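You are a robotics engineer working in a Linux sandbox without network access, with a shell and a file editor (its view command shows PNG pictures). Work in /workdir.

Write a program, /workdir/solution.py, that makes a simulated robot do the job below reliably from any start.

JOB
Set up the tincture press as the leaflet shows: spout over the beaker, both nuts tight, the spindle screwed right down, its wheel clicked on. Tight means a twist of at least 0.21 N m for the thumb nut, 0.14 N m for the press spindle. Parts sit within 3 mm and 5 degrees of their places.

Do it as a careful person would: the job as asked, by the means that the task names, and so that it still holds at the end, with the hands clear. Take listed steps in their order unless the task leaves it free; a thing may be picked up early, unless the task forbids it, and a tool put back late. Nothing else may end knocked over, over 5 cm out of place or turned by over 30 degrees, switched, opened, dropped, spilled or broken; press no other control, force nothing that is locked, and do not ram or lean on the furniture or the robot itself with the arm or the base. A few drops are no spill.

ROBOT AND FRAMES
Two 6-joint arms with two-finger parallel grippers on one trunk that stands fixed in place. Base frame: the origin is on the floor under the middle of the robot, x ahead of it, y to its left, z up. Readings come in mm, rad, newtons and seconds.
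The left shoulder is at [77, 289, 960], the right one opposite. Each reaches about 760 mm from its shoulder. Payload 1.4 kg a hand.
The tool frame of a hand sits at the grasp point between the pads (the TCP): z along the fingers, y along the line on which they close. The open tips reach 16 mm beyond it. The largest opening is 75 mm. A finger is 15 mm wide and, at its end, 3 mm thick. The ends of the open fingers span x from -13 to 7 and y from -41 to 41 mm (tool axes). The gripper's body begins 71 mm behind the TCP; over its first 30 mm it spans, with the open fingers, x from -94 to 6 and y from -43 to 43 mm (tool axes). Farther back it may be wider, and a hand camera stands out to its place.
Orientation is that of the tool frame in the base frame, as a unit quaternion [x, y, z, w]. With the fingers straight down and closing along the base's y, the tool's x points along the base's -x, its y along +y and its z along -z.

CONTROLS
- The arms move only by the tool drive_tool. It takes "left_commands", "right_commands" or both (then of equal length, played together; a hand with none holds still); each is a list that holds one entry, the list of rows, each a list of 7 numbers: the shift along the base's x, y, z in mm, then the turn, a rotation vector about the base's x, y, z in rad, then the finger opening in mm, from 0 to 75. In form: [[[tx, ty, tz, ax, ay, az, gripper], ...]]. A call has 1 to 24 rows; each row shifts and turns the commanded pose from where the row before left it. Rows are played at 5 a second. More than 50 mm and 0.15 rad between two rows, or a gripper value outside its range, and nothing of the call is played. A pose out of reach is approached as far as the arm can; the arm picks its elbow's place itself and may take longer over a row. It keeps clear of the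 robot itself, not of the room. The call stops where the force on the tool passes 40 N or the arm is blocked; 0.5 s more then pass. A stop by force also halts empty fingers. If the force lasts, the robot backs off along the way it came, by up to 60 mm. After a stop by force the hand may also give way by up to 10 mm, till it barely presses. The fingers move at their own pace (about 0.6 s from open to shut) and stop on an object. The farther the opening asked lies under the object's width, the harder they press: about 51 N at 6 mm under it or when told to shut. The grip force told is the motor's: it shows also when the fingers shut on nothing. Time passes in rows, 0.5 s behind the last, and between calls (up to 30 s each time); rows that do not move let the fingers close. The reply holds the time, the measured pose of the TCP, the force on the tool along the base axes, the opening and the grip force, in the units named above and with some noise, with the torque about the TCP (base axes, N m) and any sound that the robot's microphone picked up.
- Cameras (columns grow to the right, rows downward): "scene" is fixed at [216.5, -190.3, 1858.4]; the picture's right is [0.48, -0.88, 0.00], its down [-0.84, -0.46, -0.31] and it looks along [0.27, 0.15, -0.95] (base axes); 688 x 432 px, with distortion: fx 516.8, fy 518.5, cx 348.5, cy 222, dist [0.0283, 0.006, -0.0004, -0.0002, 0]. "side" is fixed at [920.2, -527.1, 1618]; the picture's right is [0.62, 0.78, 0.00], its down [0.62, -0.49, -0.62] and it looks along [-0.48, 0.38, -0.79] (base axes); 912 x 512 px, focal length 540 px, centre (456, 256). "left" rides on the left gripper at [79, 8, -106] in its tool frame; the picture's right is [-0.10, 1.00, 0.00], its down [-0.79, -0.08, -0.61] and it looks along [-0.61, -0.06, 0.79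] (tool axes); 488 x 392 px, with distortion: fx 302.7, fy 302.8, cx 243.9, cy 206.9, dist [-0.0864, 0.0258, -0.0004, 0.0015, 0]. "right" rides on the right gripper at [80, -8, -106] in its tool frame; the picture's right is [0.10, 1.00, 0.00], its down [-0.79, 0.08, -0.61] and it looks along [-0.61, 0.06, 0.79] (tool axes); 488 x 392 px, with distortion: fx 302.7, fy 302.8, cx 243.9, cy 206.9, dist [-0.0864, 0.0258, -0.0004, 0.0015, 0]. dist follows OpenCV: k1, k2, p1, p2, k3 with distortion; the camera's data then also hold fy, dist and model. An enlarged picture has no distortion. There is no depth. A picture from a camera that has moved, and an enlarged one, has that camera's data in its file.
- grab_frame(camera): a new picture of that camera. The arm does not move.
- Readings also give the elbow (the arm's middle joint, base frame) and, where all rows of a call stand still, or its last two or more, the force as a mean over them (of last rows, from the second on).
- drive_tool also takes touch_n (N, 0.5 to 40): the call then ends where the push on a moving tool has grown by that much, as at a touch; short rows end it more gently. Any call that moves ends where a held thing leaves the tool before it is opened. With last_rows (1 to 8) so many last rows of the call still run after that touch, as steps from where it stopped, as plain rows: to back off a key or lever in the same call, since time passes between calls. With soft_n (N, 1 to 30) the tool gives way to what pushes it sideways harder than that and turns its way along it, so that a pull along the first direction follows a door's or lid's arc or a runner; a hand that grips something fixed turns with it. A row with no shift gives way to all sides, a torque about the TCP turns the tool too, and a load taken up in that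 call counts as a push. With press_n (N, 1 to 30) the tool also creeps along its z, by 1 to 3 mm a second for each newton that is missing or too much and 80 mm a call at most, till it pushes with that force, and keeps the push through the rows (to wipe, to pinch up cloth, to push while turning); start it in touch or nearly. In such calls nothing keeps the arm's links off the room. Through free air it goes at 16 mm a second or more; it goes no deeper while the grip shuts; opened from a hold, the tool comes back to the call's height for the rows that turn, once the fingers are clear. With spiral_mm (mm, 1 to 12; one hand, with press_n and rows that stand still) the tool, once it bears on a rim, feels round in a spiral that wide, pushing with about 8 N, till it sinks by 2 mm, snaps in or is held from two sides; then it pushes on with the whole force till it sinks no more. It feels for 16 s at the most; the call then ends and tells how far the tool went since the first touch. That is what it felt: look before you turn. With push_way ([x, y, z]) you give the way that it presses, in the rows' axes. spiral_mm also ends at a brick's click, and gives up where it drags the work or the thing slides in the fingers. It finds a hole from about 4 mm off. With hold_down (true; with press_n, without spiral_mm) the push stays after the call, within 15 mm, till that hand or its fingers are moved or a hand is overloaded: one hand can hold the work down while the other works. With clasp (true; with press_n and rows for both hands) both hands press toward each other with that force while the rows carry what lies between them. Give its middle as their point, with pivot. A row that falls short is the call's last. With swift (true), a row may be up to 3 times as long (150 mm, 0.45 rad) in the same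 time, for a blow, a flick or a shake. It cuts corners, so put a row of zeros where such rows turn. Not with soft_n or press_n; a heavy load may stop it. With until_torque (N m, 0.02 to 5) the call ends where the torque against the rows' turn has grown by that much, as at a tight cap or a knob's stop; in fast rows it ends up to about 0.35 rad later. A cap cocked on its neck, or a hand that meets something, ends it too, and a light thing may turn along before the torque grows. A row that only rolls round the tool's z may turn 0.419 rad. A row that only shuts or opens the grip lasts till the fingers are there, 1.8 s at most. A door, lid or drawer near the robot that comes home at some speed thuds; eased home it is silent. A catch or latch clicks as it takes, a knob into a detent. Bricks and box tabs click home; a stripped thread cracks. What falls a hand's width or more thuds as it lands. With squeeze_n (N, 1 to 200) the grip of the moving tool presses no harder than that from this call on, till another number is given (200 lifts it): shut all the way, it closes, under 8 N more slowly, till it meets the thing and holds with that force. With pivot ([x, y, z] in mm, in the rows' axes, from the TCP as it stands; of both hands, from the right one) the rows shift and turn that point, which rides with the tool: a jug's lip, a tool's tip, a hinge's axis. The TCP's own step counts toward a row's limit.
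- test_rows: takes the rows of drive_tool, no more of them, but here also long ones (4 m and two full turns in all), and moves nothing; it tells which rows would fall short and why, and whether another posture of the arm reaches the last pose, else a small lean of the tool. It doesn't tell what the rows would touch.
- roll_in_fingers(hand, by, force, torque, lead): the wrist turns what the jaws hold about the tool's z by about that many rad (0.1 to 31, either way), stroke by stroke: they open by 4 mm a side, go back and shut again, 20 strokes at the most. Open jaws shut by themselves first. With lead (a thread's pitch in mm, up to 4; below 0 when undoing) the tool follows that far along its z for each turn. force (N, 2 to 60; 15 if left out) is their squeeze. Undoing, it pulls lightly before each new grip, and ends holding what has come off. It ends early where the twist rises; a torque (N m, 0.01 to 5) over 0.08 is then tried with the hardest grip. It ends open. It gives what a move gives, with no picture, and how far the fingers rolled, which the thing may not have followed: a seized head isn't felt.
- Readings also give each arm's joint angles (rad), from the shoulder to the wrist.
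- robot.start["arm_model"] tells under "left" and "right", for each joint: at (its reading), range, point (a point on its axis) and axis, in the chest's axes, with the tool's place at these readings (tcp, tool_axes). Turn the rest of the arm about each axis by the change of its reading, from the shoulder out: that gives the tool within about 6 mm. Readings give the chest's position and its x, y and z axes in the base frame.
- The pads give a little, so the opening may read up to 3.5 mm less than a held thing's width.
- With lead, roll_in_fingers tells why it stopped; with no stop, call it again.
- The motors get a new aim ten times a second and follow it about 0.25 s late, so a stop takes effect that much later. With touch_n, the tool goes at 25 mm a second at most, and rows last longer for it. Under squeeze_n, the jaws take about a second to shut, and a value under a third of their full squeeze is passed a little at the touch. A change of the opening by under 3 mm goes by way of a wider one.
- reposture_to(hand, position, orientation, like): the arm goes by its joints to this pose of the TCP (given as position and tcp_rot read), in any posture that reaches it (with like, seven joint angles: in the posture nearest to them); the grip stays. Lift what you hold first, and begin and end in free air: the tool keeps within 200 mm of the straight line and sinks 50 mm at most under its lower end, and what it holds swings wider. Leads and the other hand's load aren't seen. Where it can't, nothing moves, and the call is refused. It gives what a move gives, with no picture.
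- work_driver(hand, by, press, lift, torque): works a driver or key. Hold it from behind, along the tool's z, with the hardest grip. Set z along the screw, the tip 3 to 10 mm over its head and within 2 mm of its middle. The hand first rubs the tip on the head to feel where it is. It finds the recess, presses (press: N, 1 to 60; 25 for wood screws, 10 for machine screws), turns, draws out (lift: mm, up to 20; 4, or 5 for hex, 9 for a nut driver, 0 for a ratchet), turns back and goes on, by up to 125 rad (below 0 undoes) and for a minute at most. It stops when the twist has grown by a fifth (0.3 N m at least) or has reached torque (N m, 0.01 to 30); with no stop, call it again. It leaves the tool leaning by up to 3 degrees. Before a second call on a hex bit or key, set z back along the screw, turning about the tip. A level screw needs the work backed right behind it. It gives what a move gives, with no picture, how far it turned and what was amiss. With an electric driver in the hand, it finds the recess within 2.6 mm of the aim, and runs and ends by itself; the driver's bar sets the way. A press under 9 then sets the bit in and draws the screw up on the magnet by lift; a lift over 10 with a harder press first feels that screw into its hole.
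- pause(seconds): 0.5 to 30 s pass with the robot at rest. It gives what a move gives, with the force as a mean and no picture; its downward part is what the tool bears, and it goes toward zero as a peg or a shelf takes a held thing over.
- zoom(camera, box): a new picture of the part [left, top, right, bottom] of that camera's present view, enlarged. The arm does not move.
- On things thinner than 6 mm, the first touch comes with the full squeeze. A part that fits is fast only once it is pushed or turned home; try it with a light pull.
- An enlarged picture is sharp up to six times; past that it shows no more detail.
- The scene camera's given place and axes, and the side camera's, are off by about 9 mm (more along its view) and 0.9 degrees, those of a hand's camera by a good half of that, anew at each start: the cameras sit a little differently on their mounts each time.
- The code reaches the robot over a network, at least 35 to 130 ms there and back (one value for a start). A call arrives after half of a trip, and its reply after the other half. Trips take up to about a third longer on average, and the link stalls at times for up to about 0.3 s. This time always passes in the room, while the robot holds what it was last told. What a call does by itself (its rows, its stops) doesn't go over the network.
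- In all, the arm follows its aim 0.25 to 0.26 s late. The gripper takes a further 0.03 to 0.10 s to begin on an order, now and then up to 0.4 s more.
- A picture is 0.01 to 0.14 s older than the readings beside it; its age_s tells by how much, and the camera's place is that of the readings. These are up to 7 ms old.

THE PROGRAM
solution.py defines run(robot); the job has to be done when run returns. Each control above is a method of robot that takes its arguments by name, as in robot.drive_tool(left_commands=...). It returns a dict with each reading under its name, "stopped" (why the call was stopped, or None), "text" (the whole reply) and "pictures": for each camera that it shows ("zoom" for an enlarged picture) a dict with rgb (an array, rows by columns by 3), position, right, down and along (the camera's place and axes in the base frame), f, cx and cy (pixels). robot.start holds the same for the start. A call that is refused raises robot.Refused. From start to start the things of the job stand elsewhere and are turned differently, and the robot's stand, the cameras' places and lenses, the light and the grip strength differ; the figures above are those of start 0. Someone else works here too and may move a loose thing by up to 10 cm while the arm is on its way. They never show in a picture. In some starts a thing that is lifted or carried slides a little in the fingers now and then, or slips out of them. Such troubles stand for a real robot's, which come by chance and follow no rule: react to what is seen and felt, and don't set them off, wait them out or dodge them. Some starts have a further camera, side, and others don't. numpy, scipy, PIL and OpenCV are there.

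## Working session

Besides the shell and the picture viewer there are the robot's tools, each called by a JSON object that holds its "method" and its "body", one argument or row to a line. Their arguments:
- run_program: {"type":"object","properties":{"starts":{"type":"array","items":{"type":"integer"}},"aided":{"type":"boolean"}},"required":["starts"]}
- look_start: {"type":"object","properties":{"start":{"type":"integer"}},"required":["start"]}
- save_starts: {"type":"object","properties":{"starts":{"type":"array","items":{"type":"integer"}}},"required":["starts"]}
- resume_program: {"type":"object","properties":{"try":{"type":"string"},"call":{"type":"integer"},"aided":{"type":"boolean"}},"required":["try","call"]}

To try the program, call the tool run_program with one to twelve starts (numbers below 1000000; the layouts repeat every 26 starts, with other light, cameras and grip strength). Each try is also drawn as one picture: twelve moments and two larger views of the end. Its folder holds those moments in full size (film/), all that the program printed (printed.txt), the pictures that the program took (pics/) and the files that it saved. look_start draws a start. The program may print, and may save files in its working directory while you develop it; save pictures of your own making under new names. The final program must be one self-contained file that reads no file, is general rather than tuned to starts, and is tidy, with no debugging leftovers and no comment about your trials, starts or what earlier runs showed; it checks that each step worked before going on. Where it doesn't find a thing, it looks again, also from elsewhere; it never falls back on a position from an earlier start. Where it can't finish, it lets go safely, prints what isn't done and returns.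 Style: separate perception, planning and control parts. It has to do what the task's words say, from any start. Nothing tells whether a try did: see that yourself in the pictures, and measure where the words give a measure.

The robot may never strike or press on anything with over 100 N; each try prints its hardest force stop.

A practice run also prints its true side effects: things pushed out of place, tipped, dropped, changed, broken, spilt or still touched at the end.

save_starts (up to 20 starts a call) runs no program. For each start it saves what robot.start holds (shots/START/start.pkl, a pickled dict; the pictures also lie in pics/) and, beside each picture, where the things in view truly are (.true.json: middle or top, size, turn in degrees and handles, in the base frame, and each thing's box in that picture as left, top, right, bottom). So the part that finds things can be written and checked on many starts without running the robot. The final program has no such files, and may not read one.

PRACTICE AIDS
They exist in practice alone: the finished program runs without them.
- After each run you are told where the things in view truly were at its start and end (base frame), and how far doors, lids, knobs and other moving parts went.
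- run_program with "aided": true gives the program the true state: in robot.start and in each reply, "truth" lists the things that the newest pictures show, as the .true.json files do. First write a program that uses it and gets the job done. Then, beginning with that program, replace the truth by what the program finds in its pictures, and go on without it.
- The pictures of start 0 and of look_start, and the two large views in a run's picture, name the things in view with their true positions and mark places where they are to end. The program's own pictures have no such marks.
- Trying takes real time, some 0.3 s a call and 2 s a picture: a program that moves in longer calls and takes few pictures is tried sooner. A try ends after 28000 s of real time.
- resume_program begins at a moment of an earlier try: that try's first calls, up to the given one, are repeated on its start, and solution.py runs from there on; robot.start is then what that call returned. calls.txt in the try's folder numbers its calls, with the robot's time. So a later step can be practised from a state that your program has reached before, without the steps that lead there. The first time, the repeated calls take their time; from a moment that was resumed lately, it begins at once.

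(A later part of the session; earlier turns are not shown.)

```bash
cd /workdir; cat src/00_head.py src/10_geom.py
```

```text
"""Sets up the tincture press with two arms.

Geometry    rigid motions and the shapes of the parts and of the hand
Perception  finds the parts and measures their poses by fitting their outlines to pictures
Planning    arm model, clearance, choice of grasps, paths and the place for the base
Control     arm motions, the single skills and the job

Lengths are in mm, angles in rad; a pose is a 4 x 4 matrix in the base frame.
"""
import heapq
import itertools
from collections import Counter
from contextlib import suppress
from functools import cache, cached_property, partial

import cv2
import numpy as np
from scipy.optimize import least_squares
from scipy.spatial.transform import Rotation


class Setback(Exception):
    """A step did not work out; it may be tried again."""


class Blocked(Setback):
    """An arm was stopped by what it met."""


# ======================================================================================
# Geometry
# ======================================================================================

TABLE = 740.0
BOARD_TOP = TABLE + 8.0
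UP = np.array([0.0, 0.0, 1.0])
norm, inverse = np.linalg.norm, np.linalg.inv


def shift(x=0.0, y=0.0, z=0.0):
    """Translation; the arguments may be arrays."""
    x, y, z = np.broadcast_arrays(x, y, z)
    pose = np.zeros(x.shape + (4, 4)) + np.eye(4)
    pose[..., 0, 3], pose[..., 1, 3], pose[..., 2, 3] = x, y, z
    return pose


def spin(axis, angle):
    """Rotation about 'x', 'y' or 'z'; the angle may be an array."""
    i, j = {'x': (1, 2), 'y': (2, 0), 'z': (0, 1)}[axis]
    pose = np.zeros(np.shape(angle) + (4, 4)) + np.eye(4)
    pose[..., i, i] = pose[..., j, j] = np.cos(angle)
    pose[..., j, i] = np.sin(angle)
    pose[..., i, j] = -np.sin(angle)
    return pose


def yaws(count, whole=2 * np.pi):
    return spin('z', np.arange(count) * whole / count)


def motion(vector):
    """Pose from a rotation vector and a shift."""
    pose = shift(*vector[3:])
    pose[:3, :3] = Rotation.from_rotvec(vector[:3]).as_matrix()
    return pose


def as_vector(pose):
    return np.concatenate([Rotation.from_matrix(pose[..., :3, :3]).as_rotvec(), pose[..., :3, 3]], -1)


def apply(pose, points):
    """Points (n, 3) under one pose or under an array of poses."""
    return np.asarray(points, float) @ np.swapaxes(pose[..., :3, :3], -1, -2) + pose[..., None, :3, 3]


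def box_corners(low, high):
    return np.array(list(itertools.product(*zip(low, high))), float)


def place(pose, point=(0.0, 0.0, 0.0)):
    return pose[..., :3, :3] @ np.asarray(point, float) + pose[..., :3, 3]


def heading(pose):
    return np.arctan2(pose[..., 1, 0], pose[..., 0, 0])


def lean(pose):
    """Angle between the z axis of a pose and the vertical."""
    return np.arccos(np.clip(pose[..., 2, 2], -1, 1))


def wrap(angle):
    return (angle + np.pi) % (2 * np.pi) - np.pi


def turned_about(point, rotation_vector):
    return shift(*point) @ motion(np.r_[rotation_vector, 0, 0, 0]) @ shift(*-np.asarray(point))


def between(first, last, count):
    """Poses on the straight way from first (left out) to last."""
    step = as_vector(inverse(first) @ last)
    return np.array([first @ motion(step * k / count) for k in range(1, count + 1)])


def lathe(*profile, at=(0.0, 0.0)):
    """A turned body, given by the corners (radius, height) of its section, anticlockwise."""
    return np.array(profile, float), np.array(at, float)


def ring(x, y, radius, z, step):
    """Points on a level circle, and its directions there."""
    a = np.linspace(0, 2 * np.pi, max(10, int(2 * np.pi * radius / step)), endpoint=False)
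    return np.c_[x + radius * np.cos(a), y + radius * np.sin(a), z + 0 * a], np.c_[-np.sin(a), np.cos(a), 0 * a]


class Shape:
    """A rigid body of turned pieces, boxes and further edges (wires), with its origin in the middle of its foot."""

    def __init__(self, lathes=(), boxes=(), wires=()):
        self.boxes = np.array(boxes, float).reshape(-1, 2, 3)
        self.lines = [pair for wire in wires for pair in zip(np.array(wire, float), np.array(wire[1:], float))]
        for box, k, i, j in itertools.product(self.boxes, range(3), range(2), range(2)):
            line = box.copy()
            line[:, k - 1], line[:, k - 2] = box[i, k - 1], box[j, k - 2]
            self.lines.append(line)
        circles, self.bends, flanks, tubes = [], [], [], []
        for profile, at in lathes:
            pairs = list(zip(profile, np.roll(profile, -1, 0)))
            normals = [np.array([b[1] - a[1], a[0] - b[0]]) / norm(b - a) for a, b in pairs]
            for (r, z), before, after in zip(profile, np.roll(normals, 1, 0), normals):
                if r > 0 and before @ after > 0.9:
                    self.bends.append(((*at, r, z), np.array([before, after])))
                elif r > 0:
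                    circles.append((*at, r, z))
            flanks += [(*at, *a, *b) for a, b in pairs if b[1] > a[1] and min(a[0], b[0]) > 0]
            levels = np.unique(profile[:, 1])
            for low, high in zip(levels, levels[1:]):
                walls = [(a, b) for a, b in pairs if min(a[1], b[1]) <= low and max(a[1], b[1]) >= high]
                slices = 1 + int(max(abs(a[0] - b[0]) for a, b in walls) / 3)
                cuts = np.linspace(low, high, slices + 1)
                for z0, z1 in zip(cuts, cuts[1:]):
                    radii = np.sort([[a[0] + (b[0] - a[0]) * (z - a[1]) / (b[1] - a[1]) for a, b in walls]
                                     for z in (z0, z1)])
                    inner, outer = radii[:, 0].max(), radii[:, -1].min()
                    tubes.append((*at, min(inner, outer - 0.7), outer, z0, z1))
        self.circles, self.flanks = np.reshape(circles, (-1, 4)), np.reshape(flanks, (-1, 6))
        self.tubes = np.reshape(tubes, (-1, 6))
        self.samples = {}
        points = np.vstack([self.creases(3.0)[0]] + [ring(*circle, 3.0)[0] for circle, _ in self.bends])
        self.skin = points
        self.middle = (points.min(0) + points.max(0)) / 2
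        self.radius = norm(points - self.middle, axis=1).max()
        self.height = points[:, 2].max()
        self.spread = norm(points[:, :2], axis=1).max()
        self.symmetric = not self.lines and not self.circles[:, :2].any()
        self.looks = yaws(1)

    def creases(self, step):
        """Points on the sharp edges, and the directions of the edges there."""
        if step not in self.samples:
            rings = [ring(*circle, step) for circle in self.circles]
            points, tangents = [entry[0] for entry in rings], [entry[1] for entry in rings]
            for first, last in self.lines:
                count = max(1, int(norm(last - first) / step))
                points.append(first + (np.arange(count)[:, None] + 0.5) / count * (last - first))
                tangents.append(np.tile((last - first) / norm(last - first), (count, 1)))
            self.samples[step] = np.vstack(points), np.vstack(tangents)
        return self.samples[step]

    def outline(self, eye, step):
        """The creases together with the silhouettes of the turned pieces as seen from eye."""
        points, tangents = ([part] for part in self.creases(step))
        for circle, normals in self.bends:
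            round_points, along = ring(*circle, step)
            view = eye - round_points
            facing = np.c_[(view * np.cross(along, UP)).sum(1), view[:, 2]] @ normals.T
            points.append(round_points[facing.prod(1) < 0])
            tangents.append(along[facing.prod(1) < 0])
        for x, y, r0, z0, r1, z1 in self.flanks:
            cosine = (r0 + (r1 - r0) * (eye[2] - z0) / (z1 - z0)) / (np.hypot(eye[0] - x, eye[1] - y) + 1e-9)
            count = int(np.hypot(r1 - r0, z1 - z0) / step)
            if abs(cosine) < 1 and count:
                for a in np.arctan2(eye[1] - y, eye[0] - x) + np.arccos(cosine) * np.array([1, -1]):
                    out = np.array([np.cos(a), np.sin(a), 0])
                    way = (r1 - r0) * out + (z1 - z0) * UP
                    points.append([x, y, z0] + r0 * out + (np.arange(count)[:, None] + 0.5) / count * way)
                    tangents.append(np.tile(way / norm(way), (count, 1)))
        return np.vstack(points), np.vstack(tangents)

    def hides(self, points, eye, skin=0.15):
        """Which of the points have a piece of the body between them and the eye."""
        ray = (eye - points)[:, None] + 1e-9
        start = points[:, None]
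        hidden = np.zeros(len(points), bool)
        if len(self.tubes):
            inner, outer, low, high = self.tubes[:, 2:].T
            ends = np.stack([(low + skin - start[..., 2]), (high - skin - start[..., 2])]) / ray[..., 2]
            near, far = np.maximum(ends.min(0), 0), np.minimum(ends.max(0), 1)
            off = start[..., :2] - self.tubes[:, :2]
            a, b, c = (ray[..., :2] ** 2).sum(-1), (off * ray[..., :2]).sum(-1), (off ** 2).sum(-1)
            least, first, last = (c + t * (2 * b + t * a) for t in (np.clip(-b / a, near, far), near, far))
            beyond_bore = (inner == 0) | (np.maximum(first, last) > (inner + skin) ** 2)
            hidden |= ((near < far) & (least < (outer - skin) ** 2) & beyond_bore).any(1)
        if len(self.boxes):
            ends = np.stack([self.boxes[:, 0] + skin - start, self.boxes[:, 1] - skin - start]) / ray
            hidden |= (np.maximum(ends.min(0).max(-1), 0) < np.minimum(ends.max(0).min(-1), 1)).any(1)
        return hidden

    def distance(self, points):
        """Signed distance of the points from the body."""
        least = np.full(len(points), np.inf)
        for x, y, inner, outer, low, high in self.tubes:
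            r = np.hypot(points[:, 0] - x, points[:, 1] - y)
            across = np.maximum(r - outer, inner - r) if inner else r - outer
            along = np.maximum(points[:, 2] - high, low - points[:, 2])
            outside = np.hypot(np.maximum(across, 0), np.maximum(along, 0))
            least = np.minimum(least, outside + np.minimum(np.maximum(across, along), 0))
        for low, high in self.boxes:
            gap = np.maximum(points - high, low - points)
            least = np.minimum(least, norm(np.maximum(gap, 0), axis=1) + np.minimum(gap.max(1), 0))
        return least


class Star(Shape):
    """A turned body whose rims, each (radius of the tips, radius of the notches, height), have so many tips.

    It is handled like a round one; looks holds the turns about its axis in which it looks different.
    """

    def __init__(self, profile, rims, tips):
        super().__init__([lathe(*profile)])
        turns = yaws(2 * tips)
        corners = [[place(turn, (rim[k % 2], 0, rim[2])) for k, turn in enumerate(turns)] for rim in rims]
        self.lines = [(wire[k - 1], wire[k]) for wire in corners for k in range(len(wire))]
        self.lines += [(low[k], high[k]) for low, high in zip(corners, corners[1:]) for k in range(0, len(low), 2)]
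        self.circles = self.circles[self.circles[:, 2] < min(rim[1] for rim in rims) - 2]
        self.flanks, self.samples, self.looks = self.flanks[:1], {}, yaws(5, 2 * np.pi / tips)


class Easel(Shape):
    """A sheet that leans back over a foot plate; the room under it counts as filled."""

    def __init__(self, width, depth, height, top):
        x, y = width / 2, depth / 2
        super().__init__(wires=[[(-x, -y, 3), (x, -y, 3), (x, top, height), (-x, top, height), (-x, -y, 3)]])
        self.hull = Shape(boxes=[((-x, -y, 0), (x, y, height))])
        self.foot, self.normal = np.array([0, -y, 5]), np.array([0, -height, top + y]) / np.hypot(height, top + y)
        self.middle, self.radius = self.hull.middle, self.hull.radius

    def distance(self, points):
        return np.maximum(self.hull.distance(points), (points - self.foot) @ self.normal)


POST_X, POST_Y, POST_TOP, SHOULDER = 66.3, 31.3, 189.0, 103.8
RING_Y, PLATE, BEAKER_SEAT, PAN_SEAT = -39.3, 11.8, 14.0, 70.0
POST = (0, PLATE), (9, PLATE), (9, SHOULDER), (4.9, SHOULDER), (4.9, POST_TOP), (0, POST_TOP)
BAR_SEAT, BAR_TOP, BUSH_TOP = 161.8, 15.8, 21.0
WHEEL_TIPS = 14

SHAPES = {
    'base': Shape([lathe(*POST, at=(POST_X, POST_Y)), lathe(*POST, at=(-POST_X, POST_Y)),
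                   lathe((0, PLATE), (30, PLATE), (21.9, 23), (21.9, 60.5), (30, 69.3), (30, 74.9), (24.9, 74.9),
                         (24.9, PAN_SEAT), (0, PAN_SEAT), at=(0, POST_Y)),
                   lathe((23.3, PLATE), (26.9, PLATE), (26.9, 17.5), (23.3, 17.5), at=(0, RING_Y))],
                  [((-88, -69, 0), (88, 69, PLATE))]),
    'beaker': Shape([lathe((0, 0), (22.2, 0), (22.2, 41.6), (19.6, 41.6), (19.6, 3.5), (0, 3.5))]),
    'strainer': Shape([lathe((0, 0), (13, 0), (16.2, 4), (16.2, 14), (23.7, 14), (23.7, 23.1), (22.4, 23.1),
                             (22.4, 15.1), (14.9, 15.1), (14.9, 4.4), (9.8, 1.6), (0, 1.6))]),
    'pan': Shape([lathe((0, 0), (24, 0), (24, 5.5), (42, 5.5), (42, 23), (40.5, 23), (40.5, 10), (0, 10))]
                 + [lathe((0, 10), (3.1, 10), (3.1, 13), (1.5, 17.2), (0, 17.2), at=corner)
                    for corner in itertools.product((-23.5, 23.5), repeat=2)],
                 [((7, -66.6, 7), (9.3, -41, 22.2)), ((-9.3, -66.6, 7), (-7, -41, 22.2))]),
    'basket': Shape([lathe((26.7, 0), (29.1, 0), (29.1, 56.2), (26.7, 56.2))]),
    'pouch': Shape([lathe((0, 0), (17, 0), (22.1, 2.4), (24.1, 8.5), (24.1, 35.5), (22.1, 41.6), (17, 44), (0, 44))]),
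    'ram': Shape([lathe((0, 0), (25.7, 0), (25.7, 12.7), (10.9, 12.7), (10.9, 34), (0, 34))]),
    'sleeve': Shape([lathe((6.2, 0), (9.9, 0), (9.9, 58), (6.2, 58))]),
    'bar': Shape([lathe((8.6, BAR_TOP), (13, BAR_TOP), (13, BUSH_TOP), (8.6, BUSH_TOP))]
                 + [lathe((5.7, 0), (5.71, 0), (5.7, BAR_TOP), at=(x, 0)) for x in (-POST_X, POST_X)],
                 [((-82, -15, 0), (82, 15, BAR_TOP))]),
    'nut': Shape([lathe((5.2, 0), (9.5, 0), (9.5, 5.6), (14.8, 5.6), (14.8, 16), (5.2, 16))]),
    'spindle': Shape([lathe((0, 0), (6.5, 0), (6.5, 44.7), (13.7, 44.7), (13.7, 56.8), (5.9, 56.8), (5.9, 67),
                            (0, 67))]),
    'wheel': Star([(0, 0), (12, 0), (12, 13.5), (26.6, 13.5), (26.6, 21.4), (23.9, 24), (0, 24)],
                  [(28.5, 26.6, 13.5), (28.5, 26.6, 21.4), (25.6, 23.9, 24)], WHEEL_TIPS),
    'board': Shape(boxes=[((-125, -160, 0), (125, 160, 8))]),
    'leaflet': Easel(420, 193, 265, 56),
    'ring': Shape([lathe((16.6, 0), (24, 0), (24, 17), (16.6, 17))]),
    'block': Shape([lathe((7.6, 23.9), (7.61, 23.9), (7.6, 24))], [((-20, -20, 0), (20, 20, 24))]),
    'pin': Shape([lathe((0, 0), (4.5, 0), (4.5, 14), (0, 14))]),
    'trunk': Shape([lathe((0, 860), (35, 860), (35, 1800), (0, 1800), at=(-60, 0))],
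                   [((-100, -415, 790), (162, 415, 858))]),
    'finger': Shape(wires=[[(5.8, 0, 15.1), (5.8, 2.7, 15.1), (5.8, 5.2, 1.1), (6, 7.4, -12), (6.2, 12.6, -24.9),
                            (6, 18.6, -38.9)],
                           [(-5.1, 0, 15.1), (-12.8, 0, 7.1), (-23.2, 0.3, -4.9), (-38, 1.4, -20.9), (-49, 2, -35)]]),
}


class Thing:
    """A body in the room, as far as it is known."""

    def __init__(self, kind, pose):
        self.kind, self.pose = kind, pose

    @property
    def shape(self):
        return SHAPES[self.kind]

    @property
    def middle(self):
        return place(self.pose, self.shape.middle)

    @property
    def looks(self):
        """The thing in those turns about its axis that only its outline tells apart."""
        return [Thing(self.kind, self.pose @ turn) for turn in self.shape.looks]


# The leans, in degrees, in which a part can rest on a level face.
RESTS = {'beaker': (0, 90, 180), 'strainer': (0, 47, 180), 'pan': (0, 180), 'basket': (0, 90), 'pouch': (0, 90),
         'ram': (0, 124.5, 180), 'sleeve': (0, 90), 'bar': (0,), 'nut': (0, 90, 180), 'spindle': (0, 81),
         'wheel': (0, 38.5, 90, 180)}


REVERSIBLE = 'basket', 'pouch', 'sleeve'


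def levelled(part):
    """The part's pose, tipped about its middle into the nearest of its rests."""
    tip = min((np.radians(RESTS[part.kind]) - lean(part.pose)), key=abs)
    axis = np.cross(UP, part.pose[:3, 2]) + 1e-12
    pose = turned_about(part.middle, tip * axis / norm(axis)) @ part.pose
    if part.shape.symmetric and abs(pose[2, 2]) < 0.9:
        pose = pose @ spin('z', np.arctan2(-pose[2, 1], -pose[2, 0]))
    return pose


def upright(part):
    return lean(part.pose) < 0.6


def reversed_part(part):
    """The part turned end for end."""
    return Thing(part.kind, part.pose @ shift(z=part.shape.height) @ spin('y', np.pi))


def resting_poses(kind, angle, turns):
    """Poses, one for each turn about the vertical, of a part that leans by angle on the plane z = 0."""
    poses = turns @ spin('y', angle) @ shift(*-SHAPES[kind].middle)
    return shift(z=-apply(poses[0], SHAPES[kind].skin)[:, 2].min()) @ poses


def ground(points, things):
    """Height of the table, a board or the base's plate under each point."""
    height = np.full(points.shape[:-1], TABLE)
    for thing in things:
        if thing.kind in ('board', 'base'):
            corner = thing.shape.boxes[0, 1]
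            inside = (corner[:2] - abs(apply(inverse(thing.pose), points)[..., :2])).min(-1)
            height = np.maximum(height, TABLE + corner[2] * np.clip(inside / 2 + 0.5, 0, 1))
    return height


def rest(part, things, tipping=True):
    """The pose in which the part comes to rest where it is; over an edge it tips as long as that lowers it."""
    pose = levelled(part)
    points = apply(pose, part.shape.skin) - part.middle
    if not tipping:
        return shift(z=ground(part.middle[None], things)[0] - part.middle[2] - points[:, 2].min()) @ pose
    points = points[points[:, 2] < points[:, 2].min() + 20]
    ways, tips = np.arange(24) * np.pi / 12, np.radians(np.arange(0, 36, 2))
    turns = spin('z', ways)[:, None] @ spin('y', tips) @ spin('z', -ways)[:, None]
    tipped = apply(turns, points) + part.middle
    rises = (ground(tipped, things) - tipped[..., 2]).max(-1)
    falling = np.cumprod(rises < np.minimum.accumulate(rises, 1) + 0.6, 1) > 0
    best = np.unravel_index(np.where(falling, rises + 2 * tips, np.inf).argmin(), rises.shape)
    return shift(*part.middle + rises[best] * UP) @ turns[best] @ shift(*-part.middle) @ pose


FINGERTIP = 16.0
FINGER_BACK = (-72, -57, -52, -39, -17, 8, 16), (-96, -96, -75, -50, -30, -10, -3)
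FINGER_THICKNESS = (-44, -26, -11, 1, 16), (25, 14, 8, 5, 3)


def finger_balls():
    """Balls (x, y, z, radius) that fill the finger on the +y side of the shut hand."""
    balls, z = [], FINGERTIP - 2
    while z > -72:
        r = max(2.0, np.interp(z, *FINGER_THICKNESS) / 2)
        back = np.interp(z, *FINGER_BACK)
        balls += [(x, r, z, r) for x in np.linspace(back + r, 7 - r, 1 + int((7 - back) / (1.7 * r)))]
        z -= 1.7 * r
    return np.array(balls)


FINGER = finger_balls()
PALM = np.array([(x, y, -81, 11) for x in np.linspace(-85, -3, 6) for y in np.linspace(-34, 34, 5)]
                + [(-44, 0, z, 31) for z in (-105, -130)] + [(x, 0, -122, 12) for x in range(-10, 70, 15)]
                + [(85, 0, -120, 26), (-44, 0, -185, 56)], float)


def hand_balls(opening):
    finger = FINGER + [0, opening / 2, 0, 0]
    return np.vstack([finger, finger * [1, -1, 1, 1], PALM])


def ball_corners(centres, radii):
    """Points whose hull holds the balls."""
    ways = np.array([way for way in itertools.product((-1, 0, 1), repeat=3) if any(way)])
    ways = 1.1 * ways / norm(ways, axis=1, keepdims=True)
    return (np.array(centres)[:, None] + np.reshape(radii, (-1, 1, 1)) * ways).reshape(-1, 3)


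def behind_fingers(points, eye, opening):
    """Which of the points a finger hides from the eye, all in tool axes."""
    hidden = np.zeros(len(points), bool)
    for side, depth in itertools.product((-1, 1), (0.3, 3.5, 8, 14)):
        t = (side * (opening / 2 + depth) - points[:, 1]) / (eye[1] - points[:, 1] + 1e-9)
        x, _, z = (points + t[:, None] * (eye - points)).T
        hidden |= ((t > 0) & (t < 1) & (z < FINGERTIP + 2) & (x < 9) & (x > np.interp(z, *FINGER_BACK) - 2)
                   & (depth < np.interp(z, *FINGER_THICKNESS) + 2))
    return hidden


SHELF = SHAPES['trunk'].boxes[0]


def shelf_distance(points):
    """Distances of points from the shelf on which the arms stand; below zero inside it."""
    beyond = np.maximum(points - SHELF[1], SHELF[0] - points)
    return norm(np.maximum(beyond, 0), axis=-1) + np.minimum(beyond.max(-1), 0)


def past_shelf(points, eyes):
    """How far outside the shelf's upper edge the lines of sight to points pass; below zero it hides them."""
    depth = np.maximum(SHELF[1, 2] - points[..., 2:], 1e-6)
    passing = points + (eyes - points) * depth / np.maximum(eyes[..., 2:] - points[..., 2:], depth)
    return np.maximum(passing[..., 0] - SHELF[1, 0], abs(passing[..., 1]) - SHELF[1, 1])
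```

```bash
cd /workdir; cat src/20_vision.py src/30_survey.py
```

```text
# ======================================================================================
# Perception: pictures and outline fitting
# ======================================================================================

DIRECTIONS = 8


def given_camera_pose(data):
    u, _, vt = np.linalg.svd(np.c_[data['right'], data['down'], data['along']])
    pose = shift(*data['position'])
    pose[:3, :3] = u @ vt
    return pose


class Picture:
    """An undistorted picture with the pose of its camera; a hand's picture also knows the fingers."""

    def __init__(self, rgb, focal, centre, pose, mount=None, opening=0.0):
        self.rgb, self.focal, self.centre, self.pose = rgb, focal, np.array(centre) - 0.5, pose
        self.mount, self.opening = mount, opening
        self.size = np.array(rgb.shape[1::-1])
        self.blank = np.zeros(rgb.shape[:2], bool)

    @cached_property
    def halved(self):
        half = Picture(cv2.resize(self.rgb, None, fx=0.5, fy=0.5, interpolation=cv2.INTER_AREA), self.focal / 2,
                       (self.centre + 0.5) / 2, self.pose, self.mount, self.opening)
        half.blank = self.blank[::2, ::2][:half.size[1], :half.size[0]]
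        return half

    def move_camera(self, move):
        self.pose = self.halved.pose = move @ self.pose

    def blank_out(self, points):
        """Leaves the hull of the points out of account."""
        if ((points - self.eye) @ self.pose[:3, 2]).min() > 20:
            hull = cv2.convexHull(self.pixels(points).clip(-1e4, 1e4).astype(np.int32))
            self.blank = cv2.fillConvexPoly(self.blank.astype(np.uint8), hull, 1) > 0

    def sees(self, thing):
        """Whether nearly all of the thing lies in the picture and outside its blanks."""
        pixels = self.pixels(apply(thing.pose, thing.shape.skin))
        x, y = pixels[self.shows(pixels)].astype(int).T
        return (~self.blank[y, x]).sum() > 0.85 * len(pixels)

    @property
    def eye(self):
        return self.pose[:3, 3]

    def pixels(self, points):
        local = (points - self.eye) @ self.pose[:3, :3]
        return local[..., :2] / np.maximum(local[..., 2:], 1.0) * self.focal + self.centre

    def shows(self, pixels, border=4):
        return ((pixels > border) & (pixels < self.size - 1 - border)).all(-1)

    def on_level(self, pixels, height):
        """Where the rays through the pixels meet a level plane."""
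        flat = (np.asarray(pixels, float) - self.centre) / self.focal
        rays = np.concatenate([flat, np.ones_like(flat[..., :1])], -1) @ self.pose[:3, :3].T
        return self.eye + rays * (height - self.eye[2]) / rays[..., 2:]

    def scale(self, point):
        """Pixels for each mm at a point."""
        return self.focal / max((point - self.eye) @ self.pose[:3, 2], 30.0)

    @cached_property
    def gradients(self):
        """Products (xx, xy, yy) of the colour gradients, in units of a just noticeable edge."""
        products, level = np.zeros(self.rgb.shape, np.float32), 0
        for channel in cv2.split(self.rgb):
            image = cv2.GaussianBlur(channel.astype(np.float32), (0, 0), 0.8)
            gx, gy = cv2.Sobel(image, -1, 1, 0, scale=1 / 8), cv2.Sobel(image, -1, 0, 1, scale=1 / 8)
            for k, (first, second) in enumerate(((gx, gx), (gx, gy), (gy, gy))):
                products[..., k] += first * second
            level += image / 3
        products /= cv2.GaussianBlur(level, (0, 0), 6)[..., None] + 8
        products[self.blank] = 0
        products /= 0.12 + 4 * np.median((products[::4, ::4, 0] + products[::4, ::4, 2])[~self.blank[::4, ::4]])
        return products

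    @cached_property
    def edge_maps(self):
        """For each direction of the normal, how well each pixel lies on such an edge (0 to 255)."""
        xx, xy, yy = np.moveaxis(self.gradients, -1, 0)
        maps = []
        for angle in np.arange(DIRECTIONS) * np.pi / DIRECTIONS:
            c, s = np.float32(np.cos(angle)), np.float32(np.sin(angle))
            across = c * c * xx + 2 * c * s * xy + s * s * yy
            quality = across / (across + 1.5) * (across / (xx + yy + 1e-4)) ** 3
            maps.append(cv2.convertScaleAbs(cv2.GaussianBlur(quality, (0, 0), 1.2), alpha=255))
        return maps

    def nearest_edges(self, pixels, normals, width):
        """For each point, the distance along its normal to the best edge nearby, and that edge's weight."""
        steps = np.arange(-int(2.5 * width) - 2, int(2.5 * width) + 3, dtype=np.float32)
        where = (pixels[:, None] + steps[:, None] * normals[:, None]).astype(np.float32)
        xx, xy, yy = cv2.split(cv2.remap(self.gradients, where[..., 0], where[..., 1], cv2.INTER_LINEAR))
        c, s = normals[:, :1], normals[:, 1:]
        across = np.maximum(c * c * xx + 2 * c * s * xy + s * s * yy, 0)
        strength = np.sqrt(across)
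        before, here, after = strength[:, :-2], strength[:, 1:-1], strength[:, 2:]
        peak = (here >= before) & (here > after)
        offset = steps[1:-1] + peak * 0.5 * (before - after) / np.minimum(before - 2 * here + after, -1e-6)
        quality = (across / (across + 1) * (across / (xx + yy + 1e-4)) ** 3)[:, 1:-1]
        weight = peak * quality * np.exp(-0.5 * (offset / width) ** 2)
        best = np.arange(len(pixels)), weight.argmax(1)
        return offset[best], weight[best]


def visible_edges(picture, things, hiders=(), spacing=5.0):
    """Points and directions of those edges of the things that the picture can show."""
    points, tangents = [], []
    for thing in things:
        step = 1.5 ** round(np.log(spacing / picture.scale(place(thing.pose))) / np.log(1.5))
        p, t = thing.shape.outline(place(inverse(thing.pose), picture.eye), step)
        points.append(apply(thing.pose, p))
        tangents.append(t @ thing.pose[:3, :3].T)
    points, tangents = np.vstack(points), np.vstack(tangents)
    seen = picture.shows(picture.pixels(points))
    for thing in (*things, *hiders):
        back = inverse(thing.pose)
        seen[seen] = ~thing.shape.hides(apply(back, points[seen]), place(back, picture.eye))
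    if picture.mount is not None:
        to_tool = picture.mount @ inverse(picture.pose)
        seen &= ~behind_fingers(apply(to_tool, points), picture.mount[:3, 3], picture.opening)
        seen &= (past_shelf(points, picture.eye) > 12) | (points[:, 2] > SHELF[1, 2])
    return points[seen], tangents[seen]


def edge_normals(picture, points, tangents):
    pixels = picture.pixels(points)
    along = picture.pixels(points + 0.1 * tangents) - pixels
    return pixels, along[:, ::-1] * [1, -1] / (norm(along, axis=1, keepdims=True) + 1e-12)


def moved(things, move):
    return [Thing(thing.kind, move @ thing.pose) for thing in things]


def fit(pictures, things, frame, doubt, hiders=(), widths=(6, 4, 2.5, 1.5, 1.2)):
    """The rigid motion that lays the things' edges on those of the pictures, and how well they lie (0 to 1).

    things may also hold a list for each picture. doubt holds the expected size of the three turns
    and three shifts, in the axes of frame.
    """
    prior = np.diag(1 / np.array(doubt, float) ** 2)
    groups = things if isinstance(things[0], list) else [things] * len(pictures)
    change, to_frame, score = np.eye(4), inverse(frame), 0.0
    for width in widths:
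        start = frame @ change @ to_frame
        edges = [(picture, *visible_edges(picture, moved(group, start), hiders))
                 for picture, group in zip(pictures, groups)]
        edges = [entry for entry in edges if len(entry[1]) >= 8]
        if not edges:
            return np.eye(4), 0.0
        for _ in range(3):
            since = frame @ change @ to_frame @ inverse(start)
            matrix, vector, weights = prior.copy(), -prior @ as_vector(change), []
            for picture, points, tangents in edges:
                points = apply(since, points)
                pixels, normals = edge_normals(picture, points, tangents @ since[:3, :3].T)
                offset, weight = picture.nearest_edges(pixels, normals, width)
                slope = np.c_[normals * picture.focal, -((pixels - picture.centre) * normals).sum(1)]
                slope /= ((points - picture.eye) @ picture.pose[:3, 2])[:, None]
                slope = slope @ (to_frame @ picture.pose)[:3, :3].T
                jacobian = np.c_[np.cross(apply(to_frame, points), slope), slope]
                trust = weight / (2 * width) ** 2
                matrix += jacobian.T @ (jacobian * trust[:, None])
                vector += jacobian.T @ (trust * offset)
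                weights.append(weight)
            change = motion(np.linalg.solve(matrix, vector)) @ change
            score = float(np.concatenate(weights).mean())
    return frame @ change @ to_frame, score


def slide_search(picture, things, reach, hiders=(), level=True):
    """The shift (level, or across the view), up to reach mm, under which the edges match best, and that match."""
    points, tangents = visible_edges(picture, things, hiders)
    if len(points) < 8:
        return np.eye(4), 0.0
    middle = points.mean(0)
    span = int(reach * picture.scale(middle)) + 1
    pixels, normals = edge_normals(picture, points, tangents)
    pixels = np.round(pixels).astype(int)
    turns = np.round(np.arctan2(normals[:, 1], normals[:, 0]) / np.pi * DIRECTIONS).astype(int) % DIRECTIONS
    low, high = pixels.min(0) - span, pixels.max(0) + span + 1
    start, stop = np.maximum(low, 0), np.minimum(high, picture.size)
    window = np.zeros((DIRECTIONS, *(high - low)[::-1]), np.float32)
    for k, edge_map in enumerate(picture.edge_maps):
        window[k, start[1] - low[1]:stop[1] - low[1], start[0] - low[0]:stop[0] - low[0]] = \
            edge_map[start[1]:stop[1], start[0]:stop[0]]
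    total = np.zeros((2 * span + 1, 2 * span + 1), np.float32)
    for (x, y), k in zip(pixels - low - span, turns):
        total += window[k, y:y + 2 * span + 1, x:x + 2 * span + 1]
    y, x = np.unravel_index(total.argmax(), total.shape)
    if level:
        offset = picture.on_level(picture.pixels(middle) + [x - span, y - span], middle[2]) - middle
    else:
        offset = picture.pose[:3, :2] @ [x - span, y - span] / picture.scale(middle)
    return shift(*offset), float(total.max()) / 255 / len(points)


def conviction(picture, thing, hiders=(), width=1.2):
    """How well a thing's edges lie on those of the picture, on all its sides and in all directions (0 to 1)."""
    points, tangents = visible_edges(picture, [thing], hiders)
    if len(points) < 8:
        return 0.0
    pixels, normals = edge_normals(picture, points, tangents)
    weights, ways = picture.nearest_edges(pixels, normals, width)[1], ring(0, 0, 1, 0, 0.5)[0][:, :2]
    shares = np.vstack([(ways @ normals.T) ** 4, np.maximum(ways @ (pixels - pixels.mean(0)).T, 0)]) + 1e-9
    return float(np.sqrt(weights.mean() * (shares @ weights / shares.sum(1)).min()))


def refine(picture, thing, doubt=(0.005, 0.005, 0.1, 5, 5, 2), hiders=(), widths=(4, 2.5, 1.5, 1.2)):
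    """(score, thing) after fitting it to the picture."""
    move, score = fit([picture], [thing], shift(*thing.middle), doubt, hiders, widths)
    return score, Thing(thing.kind, move @ thing.pose)


def slid(picture, thing, reach, hiders=(), level=True):
    """(score, thing) after the shift that matches best."""
    move, score = slide_search(picture, [thing], reach, hiders, level)
    return score, Thing(thing.kind, move @ thing.pose)


def best_of(found):
    return max(found, key=lambda entry: entry[0])


def best_first(found):
    return sorted(found, key=lambda entry: -entry[0])


def best_turn(picture, part, hiders):
    """The part, turned about the vertical so that the most of its edges are met; in doubt it is turned least."""
    middle, found = place(part.pose) if part.kind == 'pan' else part.middle, []
    for turn in np.radians(np.arange(-16, 17, 4) if part.kind in ('bar', *REVERSIBLE) else np.arange(-180, 180, 4)):
        score, thing = slid(picture, Thing(part.kind, turned_about(middle, turn * UP) @ part.pose), 6, hiders)
        evidence = (score - 0.1) * len(visible_edges(picture, [thing], hiders)[0])
        found.append((evidence * (1 - 0.03 * min(abs(turn), 1)), thing))
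    return best_of(found)[1]


def tilt_freedom(part):
    """How far a fit may tilt a part, as a factor: the lumpy outline of the pouch tells little about that."""
    return 0.15 if part.kind == 'pouch' and lean(part.pose) < 0.08 else 1.0


def neighbours(part, things):
    """Those of the things that may hide some of a part."""
    return [thing for thing in things if thing.kind != 'board' and norm(thing.middle - part.middle) < 300]


def locate(picture, part, things, reach):
    """(score, thing) of a loose part within reach of its supposed place among the things."""
    hiders = neighbours(part, things)
    sight = (part.middle - picture.eye) / norm(part.middle - picture.eye)
    if sight[2] > -0.55:
        return locate_by_size(picture, part, hiders, reach, sight * [1, 1, 0])
    part = best_of(slid(picture, look, reach, hiders) for look in part.looks)[1]
    if not part.shape.symmetric or abs(part.pose[2, 2]) < 0.7:
        part = best_of(slid(picture, look, 3, hiders) for look in best_turn(picture, part, hiders).looks)[1]
    guesses = [rest(part, things, tipping=False)]
    if part.kind == 'nut' and abs(part.pose[2, 2]) > 0.7:
        guesses.append(rest(reversed_part(part), things, tipping=False))
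    for x, y in ((0, 0), (5, 0), (-5, 0), (0, 5), (0, -5), (9, 0), (-9, 0), (0, 9), (0, -9)):
        pose = rest(Thing(part.kind, shift(x, y) @ part.pose), things)
        if all(norm(as_vector(inverse(other) @ pose) / [0.1, 0.1, 0.1, 99, 99, 4]) > 1 for other in guesses):
            guesses.append(pose)
    found = []
    for pose in guesses:
        thing = slid(picture, Thing(part.kind, pose), 12, hiders)[1]
        tilt = 0.04 * tilt_freedom(thing)
        score, thing = refine(picture, thing, (tilt, tilt, 0.1, 4, 4, 2), hiders, (6, 4, 2.5, 1.5, 1.2))
        seen, whole = (len(visible_edges(picture, [thing], others)[0]) for others in (hiders, ()))
        unrest = norm(as_vector(inverse(thing.pose) @ rest(thing, things)) / [0.3, 0.3, 99, 99, 99, 8])
        unlikely = 0.04 * min(unrest, 1) + 0.07 * (thing.pose[2, 2] < -0.7)
        found.append((score * np.sqrt(seen / max(whole, 1)) - unlikely, thing))
    return best_of(found)


def locate_by_size(picture, part, hiders, reach, away):
    """(score, thing) of a loose part in a flat view, where only its size tells how far away it is."""
    found = []
    for depth, look in itertools.product(range(-24, 25, 8), part.looks):
        guess = slid(picture, Thing(part.kind, shift(*depth * away) @ look.pose), reach, hiders, level=False)[1]
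        score, thing = refine(picture, guess, (0.04, 0.04, 0.1, 4, 4, 2), hiders, (6, 4, 2.5, 1.5, 1.2))
        found.append((score - 0.002 * norm((thing.middle - part.middle) * [1, 1, 3]), thing))
    return best_of(found)


def locate_placed(picture, part, hiders, reach=8):
    """(score, thing) of a part that sits on the press, perhaps somewhat askew."""
    looks = part.looks
    if part.kind == 'pan':
        looks = [Thing(part.kind, part.pose @ turn) for turn in spin('z', np.linspace(-0.18, 0.18, 7))]
    guesses = [part] + [slid(picture, look, reach, hiders, level=False)[1] for look in looks]
    found = [refine(picture, guess, (0.04, 0.04, 0.06, 1.5, 1.5, 2.5), hiders, (6, 4, 2.5, 1.5, 1.2))
             for guess in guesses]
    return best_of(found) if best_of(found)[0] > found[0][0] + 0.03 else found[0]


def locate_held(picture, part, tool, hiders=(), loose=False):
    """Pose of a part between the fingers, and how well it fits; a loose one may have swung far round the pads."""
    pads = tool @ shift(z=8)
    best, swings = (part.pose, 0.0), (0.0, -0.2, 0.2, -0.45, 0.45) if loose else (0.0,)
    for swing, look in [(None, part), *itertools.product(swings, part.looks)]:
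        guess = pads @ spin('y', swing or 0.0) @ inverse(pads) @ look.pose
        if swing is not None:
            guess = slide_search(picture, [Thing(part.kind, guess)], 7, hiders, level=False)[0] @ guess
        doubt = *np.multiply((0.03, 0.06, 0.03), 1 if swing else tilt_freedom(part)), 2, 1.5, 2
        move, score = fit([picture], [Thing(part.kind, guess)], pads, doubt, hiders)
        if score > best[1] + (0.08 if swing else 0.01):
            best = move @ guess, score
    return best


def measure_mount(pictures, openings):
    """The camera's true pose in the tool frame from pictures of its fingers (posed in tool axes), and the match."""
    mount, mirror = pictures[0].pose, np.diag([1.0, -1.0, 1.0, 1.0])
    fingers = [[Thing('finger', side @ shift(y=opening / 2)) for side in (np.eye(4), mirror)] for opening in openings]
    move, score = fit(pictures, fingers, mount, [0.007] * 3 + [3, 3, 8], widths=(25, 18, 12, 8, 5, 3, 2, 1.5))
    return inverse(move) @ mount, score


# ======================================================================================
# Perception: finding things in a view of the whole table
# ======================================================================================

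TOP_VIEW_SCALE = 1.4


def top_view(tiles, pose, area):
    """Joins enlarged pictures of a camera at pose into one that looks straight down on the points of area."""
    down = shift(*place(pose)) @ spin('z', -np.pi / 2) @ spin('x', np.pi)
    focal = TOP_VIEW_SCALE * (place(pose)[2] - TABLE)
    pixels = Picture(np.zeros((1, 1, 3)), focal, (0.5, 0.5), down).pixels(area)
    centre, size = -pixels.min(0), tuple(int(v) // 2 * 2 for v in np.ptp(pixels, axis=0))
    total, weight = np.zeros((*size[::-1], 3), np.float32), np.zeros(size[::-1], np.float32)
    for tile in tiles:
        lens = np.array([[tile['f'], 0, tile['cx'] - 0.5], [0, tile['f'], tile['cy'] - 0.5], [0, 0, 1]])
        warp = np.array([[focal, 0, centre[0]], [0, focal, centre[1]], [0, 0, 1]]) @ (inverse(down) @ pose)[:3, :3]
        warp = warp @ inverse(lens)
        rows, columns = (np.minimum(np.arange(n), np.arange(n)[::-1]).clip(0, 20) for n in tile['rgb'].shape[:2])
        share = cv2.warpPerspective(np.outer(rows, columns).astype(np.float32), warp, size) + 1e-5
        total += share[..., None] * cv2.warpPerspective(tile['rgb'], warp, size, flags=cv2.INTER_CUBIC,
                                                        borderMode=cv2.BORDER_REPLICATE)
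        weight += share
    picture = Picture((total / weight[..., None]).astype(np.uint8), focal, centre + 0.5, down)
    picture.blank = cv2.dilate((weight < 0.5).astype(np.uint8), np.ones((7, 7))) > 0
    return picture


def grid(frame, low, high, step):
    """Points on the table, about step apart, that fill a rectangle given in a frame."""
    x, y = (np.linspace(a, b, 2 * int(np.ceil((b - a) / step)) + 1)[1::2] for a, b in zip(low, high))
    return apply(frame, [(a, b, 0) for a in x for b in y])


def candidates(picture, kind, turns, spots, reach, count):
    """The best matches, at different places, of a thing in any of the turns within reach of any of the spots."""
    found = [slid(picture.halved, Thing(kind, shift(*spot) @ turn), reach) for spot in spots for turn in turns]
    best = []
    for _, thing in best_first(found):
        if len(best) < count and all(norm(thing.middle - other.middle) > 15 for other in best):
            best.append(thing)
    return best


def best_match(picture, kind, turns, spots, reach, tilt=0.005):
    """(score, thing) of the one large thing of a kind."""
    return best_of(refine(picture, thing, (tilt, tilt, 0.1, 8, 8, 8), widths=(8, 6, 4, 2.5, 1.5, 1.2))
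                   for thing in candidates(picture, kind, turns, spots, reach, 4))


def find_base(picture):
    """The base, and the motion of the camera under which it stands level on the table."""
    score, base = best_match(picture, 'base', yaws(60), grid(shift(z=TABLE), (100, -550), (750, 550), 130), 65, 0.015)
    if score < 0.45:
        raise Setback('the base is not in sight')
    move = turned_about(picture.eye, np.cross(base.pose[:3, 2], UP))
    move = shift(z=TABLE - place(move @ base.pose)[2]) @ move
    return Thing('base', on_table(*place(move @ base.pose)[:2], heading(base.pose))), move


FIXTURES = [[('ring', 75, -95)], [('block', 65, 110), ('pin', -85, 110), ('pin', -30, 110)]]
BOARD_DISTANCE = 630.0


def find_boards(picture, base):
    """The two boards, which lie side by side with the base between them, and what is fixed on them."""
    score, first = best_match(picture, 'board', yaws(90, np.pi), grid(shift(z=TABLE), (50, -650), (700, 750), 350), 175)
    beyond = first.pose @ shift(np.sign(place(inverse(first.pose) @ base.pose)[0]) * BOARD_DISTANCE)
    turns = spin('z', heading(first.pose) + np.radians(np.arange(-16, 17, 2)))
    other_score, second = best_match(picture, 'board', turns, [place(beyond)], 90)
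    if score < 0.45 or other_score < 0.25:
        raise Setback('the boards are not in sight')
    poses = [on_table(*board.middle[:2], heading(board.pose)) for board in (first, second)]
    poses = [pose @ spin('z', np.pi * (pose[:3, 1] @ place(base.pose) < 0)) for pose in poses]
    choices = [[Thing(kind, pose @ shift(x, y, 8)) for pose, group in zip(order, FIXTURES) for kind, x, y in group]
               for order in (poses, poses[::-1])]
    fixtures = max(choices, key=lambda things: sum(refine(picture, thing, widths=(2, 1.5))[0] for thing in things))
    return [Thing('board', pose) for pose in poses] + fixtures


def workplace(things):
    """A frame on the table in the middle between the boards; its y points away from the robot."""
    a, b = (thing.pose for thing in things if thing.kind == 'board')
    along = (place(a) - place(b)) * np.sign((place(a) - place(b)) @ a[:3, 0])
    return on_table(*(place(a) + place(b))[:2] / 2, np.arctan2(along[1], along[0]))


def find_leaflet(picture, frame):
    turns = spin('z', heading(frame) + np.radians(np.arange(-21, 22, 3)))
    return best_match(picture, 'leaflet', turns, grid(frame, (-180, 200), (180, 480), 40), 20)


def without(picture, things):
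    """The picture with the edges of known things, and all of the leaflet's sheet, left blank."""
    blank = picture.blank.astype(np.uint8)
    for x, y in np.round(picture.pixels(visible_edges(picture, things, spacing=2.0)[0])).astype(int):
        cv2.circle(blank, (int(x), int(y)), 3, 1, -1)
    copy = Picture(picture.rgb, picture.focal, picture.centre + 0.5, picture.pose)
    copy.blank = blank > 0
    for thing in things:
        if thing.kind == 'leaflet':
            copy.blank_out(apply(thing.pose, thing.shape.skin))
    return copy


def colour(picture, thing):
    """Tint, blueness and brightness (as logarithms) within a thing's outline, glare left out; or None."""
    corners = cv2.convexHull(picture.pixels(apply(thing.pose, thing.shape.skin)).astype(np.float32))[:, 0]
    where = corners.mean(0) + np.linspace(0.1, 0.9, 24)[:, None, None] * (corners - corners.mean(0))
    x, y = np.round(where[picture.shows(where)]).astype(int).T
    pixels = picture.rgb[y, x][~picture.blank[y, x]]
    red, green, blue = np.log(pixels[pixels[:, 1] < 240] + 12.0).T
    if len(green) <= max(12, len(pixels) / 2):
        return None
    return np.median([red + blue / 2 - 1.5 * green, blue - (red + green) / 2, green], axis=1)


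# Each part's colour as it differs from that of the boards, and how far it varies.
COLOURS = {'beaker': ((0.03, 0.2, -0.35), (0.04, 0.12, 0.3)), 'strainer': ((0.04, 0.24, -0.85), (0.04, 0.08, 0.35)),
           'pan': ((0.03, 0.29, -0.06), (0.04, 0.1, 0.3)), 'basket': ((0.06, 0.04, -1.0), (0.07, 0.14, 0.63)),
           'pouch': ((-0.09, -0.02, 0.19), (0.04, 0.14, 0.2)), 'ram': ((0.04, -0.35, -0.29), (0.04, 0.09, 0.2)),
           'sleeve': ((0.13, 0.05, -1.65), (0.07, 0.13, 0.3)), 'bar': ((-0.31, 0.17, -0.89), (0.1, 0.08, 0.28)),
           'nut': ((-0.2, -0.85, -0.37), (0.11, 0.22, 0.38)), 'spindle': ((0.05, 0.19, -0.25), (0.04, 0.09, 0.25)),
           'wheel': ((0.96, -0.4, -1.18), (0.22, 0.15, 0.33))}
SURE, LIKELY, DOUBTFUL = 0.5, 0.38, 0.22


def likeness(picture, part, things):
    """What a part's colour adds to the score of its edges."""
    boards = [colour(picture, thing) for thing in things if thing.kind == 'board']
    seen, boards = colour(picture, part), [board for board in boards if board is not None]
    if seen is None or not boards:
        return -0.05
    usual, scatter = COLOURS[part.kind]
    return -np.clip(0.07 * (norm((seen - np.mean(boards, 0) - usual) / scatter) - 2.2), 0, 0.45)


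def part_candidates(picture, bare, kind, angle, things, area):
    """(score, thing) for the likeliest places in an area of a part that rests at a lean; bare lacks known edges."""
    round_in_plan = SHAPES[kind].symmetric and abs(np.sin(angle)) < 0.1
    turns = (SHAPES[kind].looks[::2] if round_in_plan else yaws(48, np.pi) if kind == 'bar'
             else yaws(8 if kind == 'pan' else 24))
    turns = shift(z=4) @ resting_poses(kind, angle, turns)
    step = 80 if round_in_plan else 170
    spots = grid(*area, step)
    spots = spots[picture.shows(picture.pixels(spots), -step * picture.scale(spots.mean(0)) / 2)]
    reach = min(step, *np.subtract(area[2], area[1])) / 2 + 3
    rough = [(conviction(bare.halved, thing, width=2) + likeness(picture, thing, things), thing)
             for thing in candidates(bare, kind, turns, spots, reach, 40)
             if not any(overlap(thing, other) for other in things)]
    found = [locate(picture, thing, things, 4)[1] for score, thing in best_first(rough)[:5] if score > 0.1]
    return [(conviction(bare, thing, neighbours(thing, things)) + likeness(picture, thing, things), thing)
            for thing in found]


def overlap(a, b):
    """Whether two things as found would fill the same room."""
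    if 'board' in (a.kind, b.kind) or norm(a.middle - b.middle) > a.shape.radius + b.shape.radius:
        return False
    hulls = [cv2.convexHull(apply(thing.pose, thing.shape.skin)[:, :2].astype(np.float32)) for thing in (a, b)]
    if 'base' in (a.kind, b.kind) or 'leaflet' in (a.kind, b.kind):
        part, large = (a, b) if a.shape.radius < b.shape.radius else (b, a)
        return np.median(large.shape.distance(apply(inverse(large.pose) @ part.pose, part.shape.skin))) < 0
    return cv2.intersectConvexConvex(*hulls)[0] > 0.3 * min(cv2.contourArea(hull) for hull in hulls)


def find_parts(picture, missing, things, area):
    """Gives (score, part) for what may be one of the missing parts, the plain cases first, then the likeliest.

    The known things, and with them what the function missing tells, may change from one part to the next.
    """
    for plain, least in ((True, SURE), (False, DOUBTFUL)):
        bare, rivals = without(picture, things), []
        for kind in dict.fromkeys(missing()):
            for angle in np.radians(RESTS[kind][:1] if plain else RESTS[kind]):
                rivals += [(score - np.interp(lean(part.pose), (0.5, 0.7, 2.0, 3.0), (0, 0.03, 0.03, 0.15)), part)
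                           for score, part in part_candidates(picture, bare, kind, angle, things, area)]
        D.rivals = rivals #DBG
        for score, part in best_first(rivals):
            if score > least and part.kind in missing() and not any(overlap(part, other) for other in things):
                yield score, part


def refind(picture, group, reach, turn):
    """The level motion, up to reach mm and about turn rad, that a rigid group of things has made, and its score."""
    middle = group[0].middle
    guesses = []
    for angle in np.arange(-turn, turn + 0.01, 0.1):
        move = turned_about(middle, angle * UP)
        slide, score = slide_search(picture.halved, moved(group, move), reach)
        guesses.append((score, slide @ move))
    move = best_of(guesses)[1]
    more, score = fit([picture], moved(group, move), shift(*place(move, middle)), (0.001, 0.001, 0.1, 8, 8, 0.5),
                      widths=(8, 6, 4, 2.5, 1.5, 1.2))
    return more @ move, score


def align_camera(picture, things):
    """The motion of a picture's camera under which it sees the known things where they are."""
    move = slide_search(picture.halved, things, 35)[0]
    more = fit([picture], moved(things, move), picture.pose, [0.015] * 3 + [9] * 3, widths=(10, 8, 6, 4, 2.5, 1.5))[0]
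    return inverse(more @ move)
```

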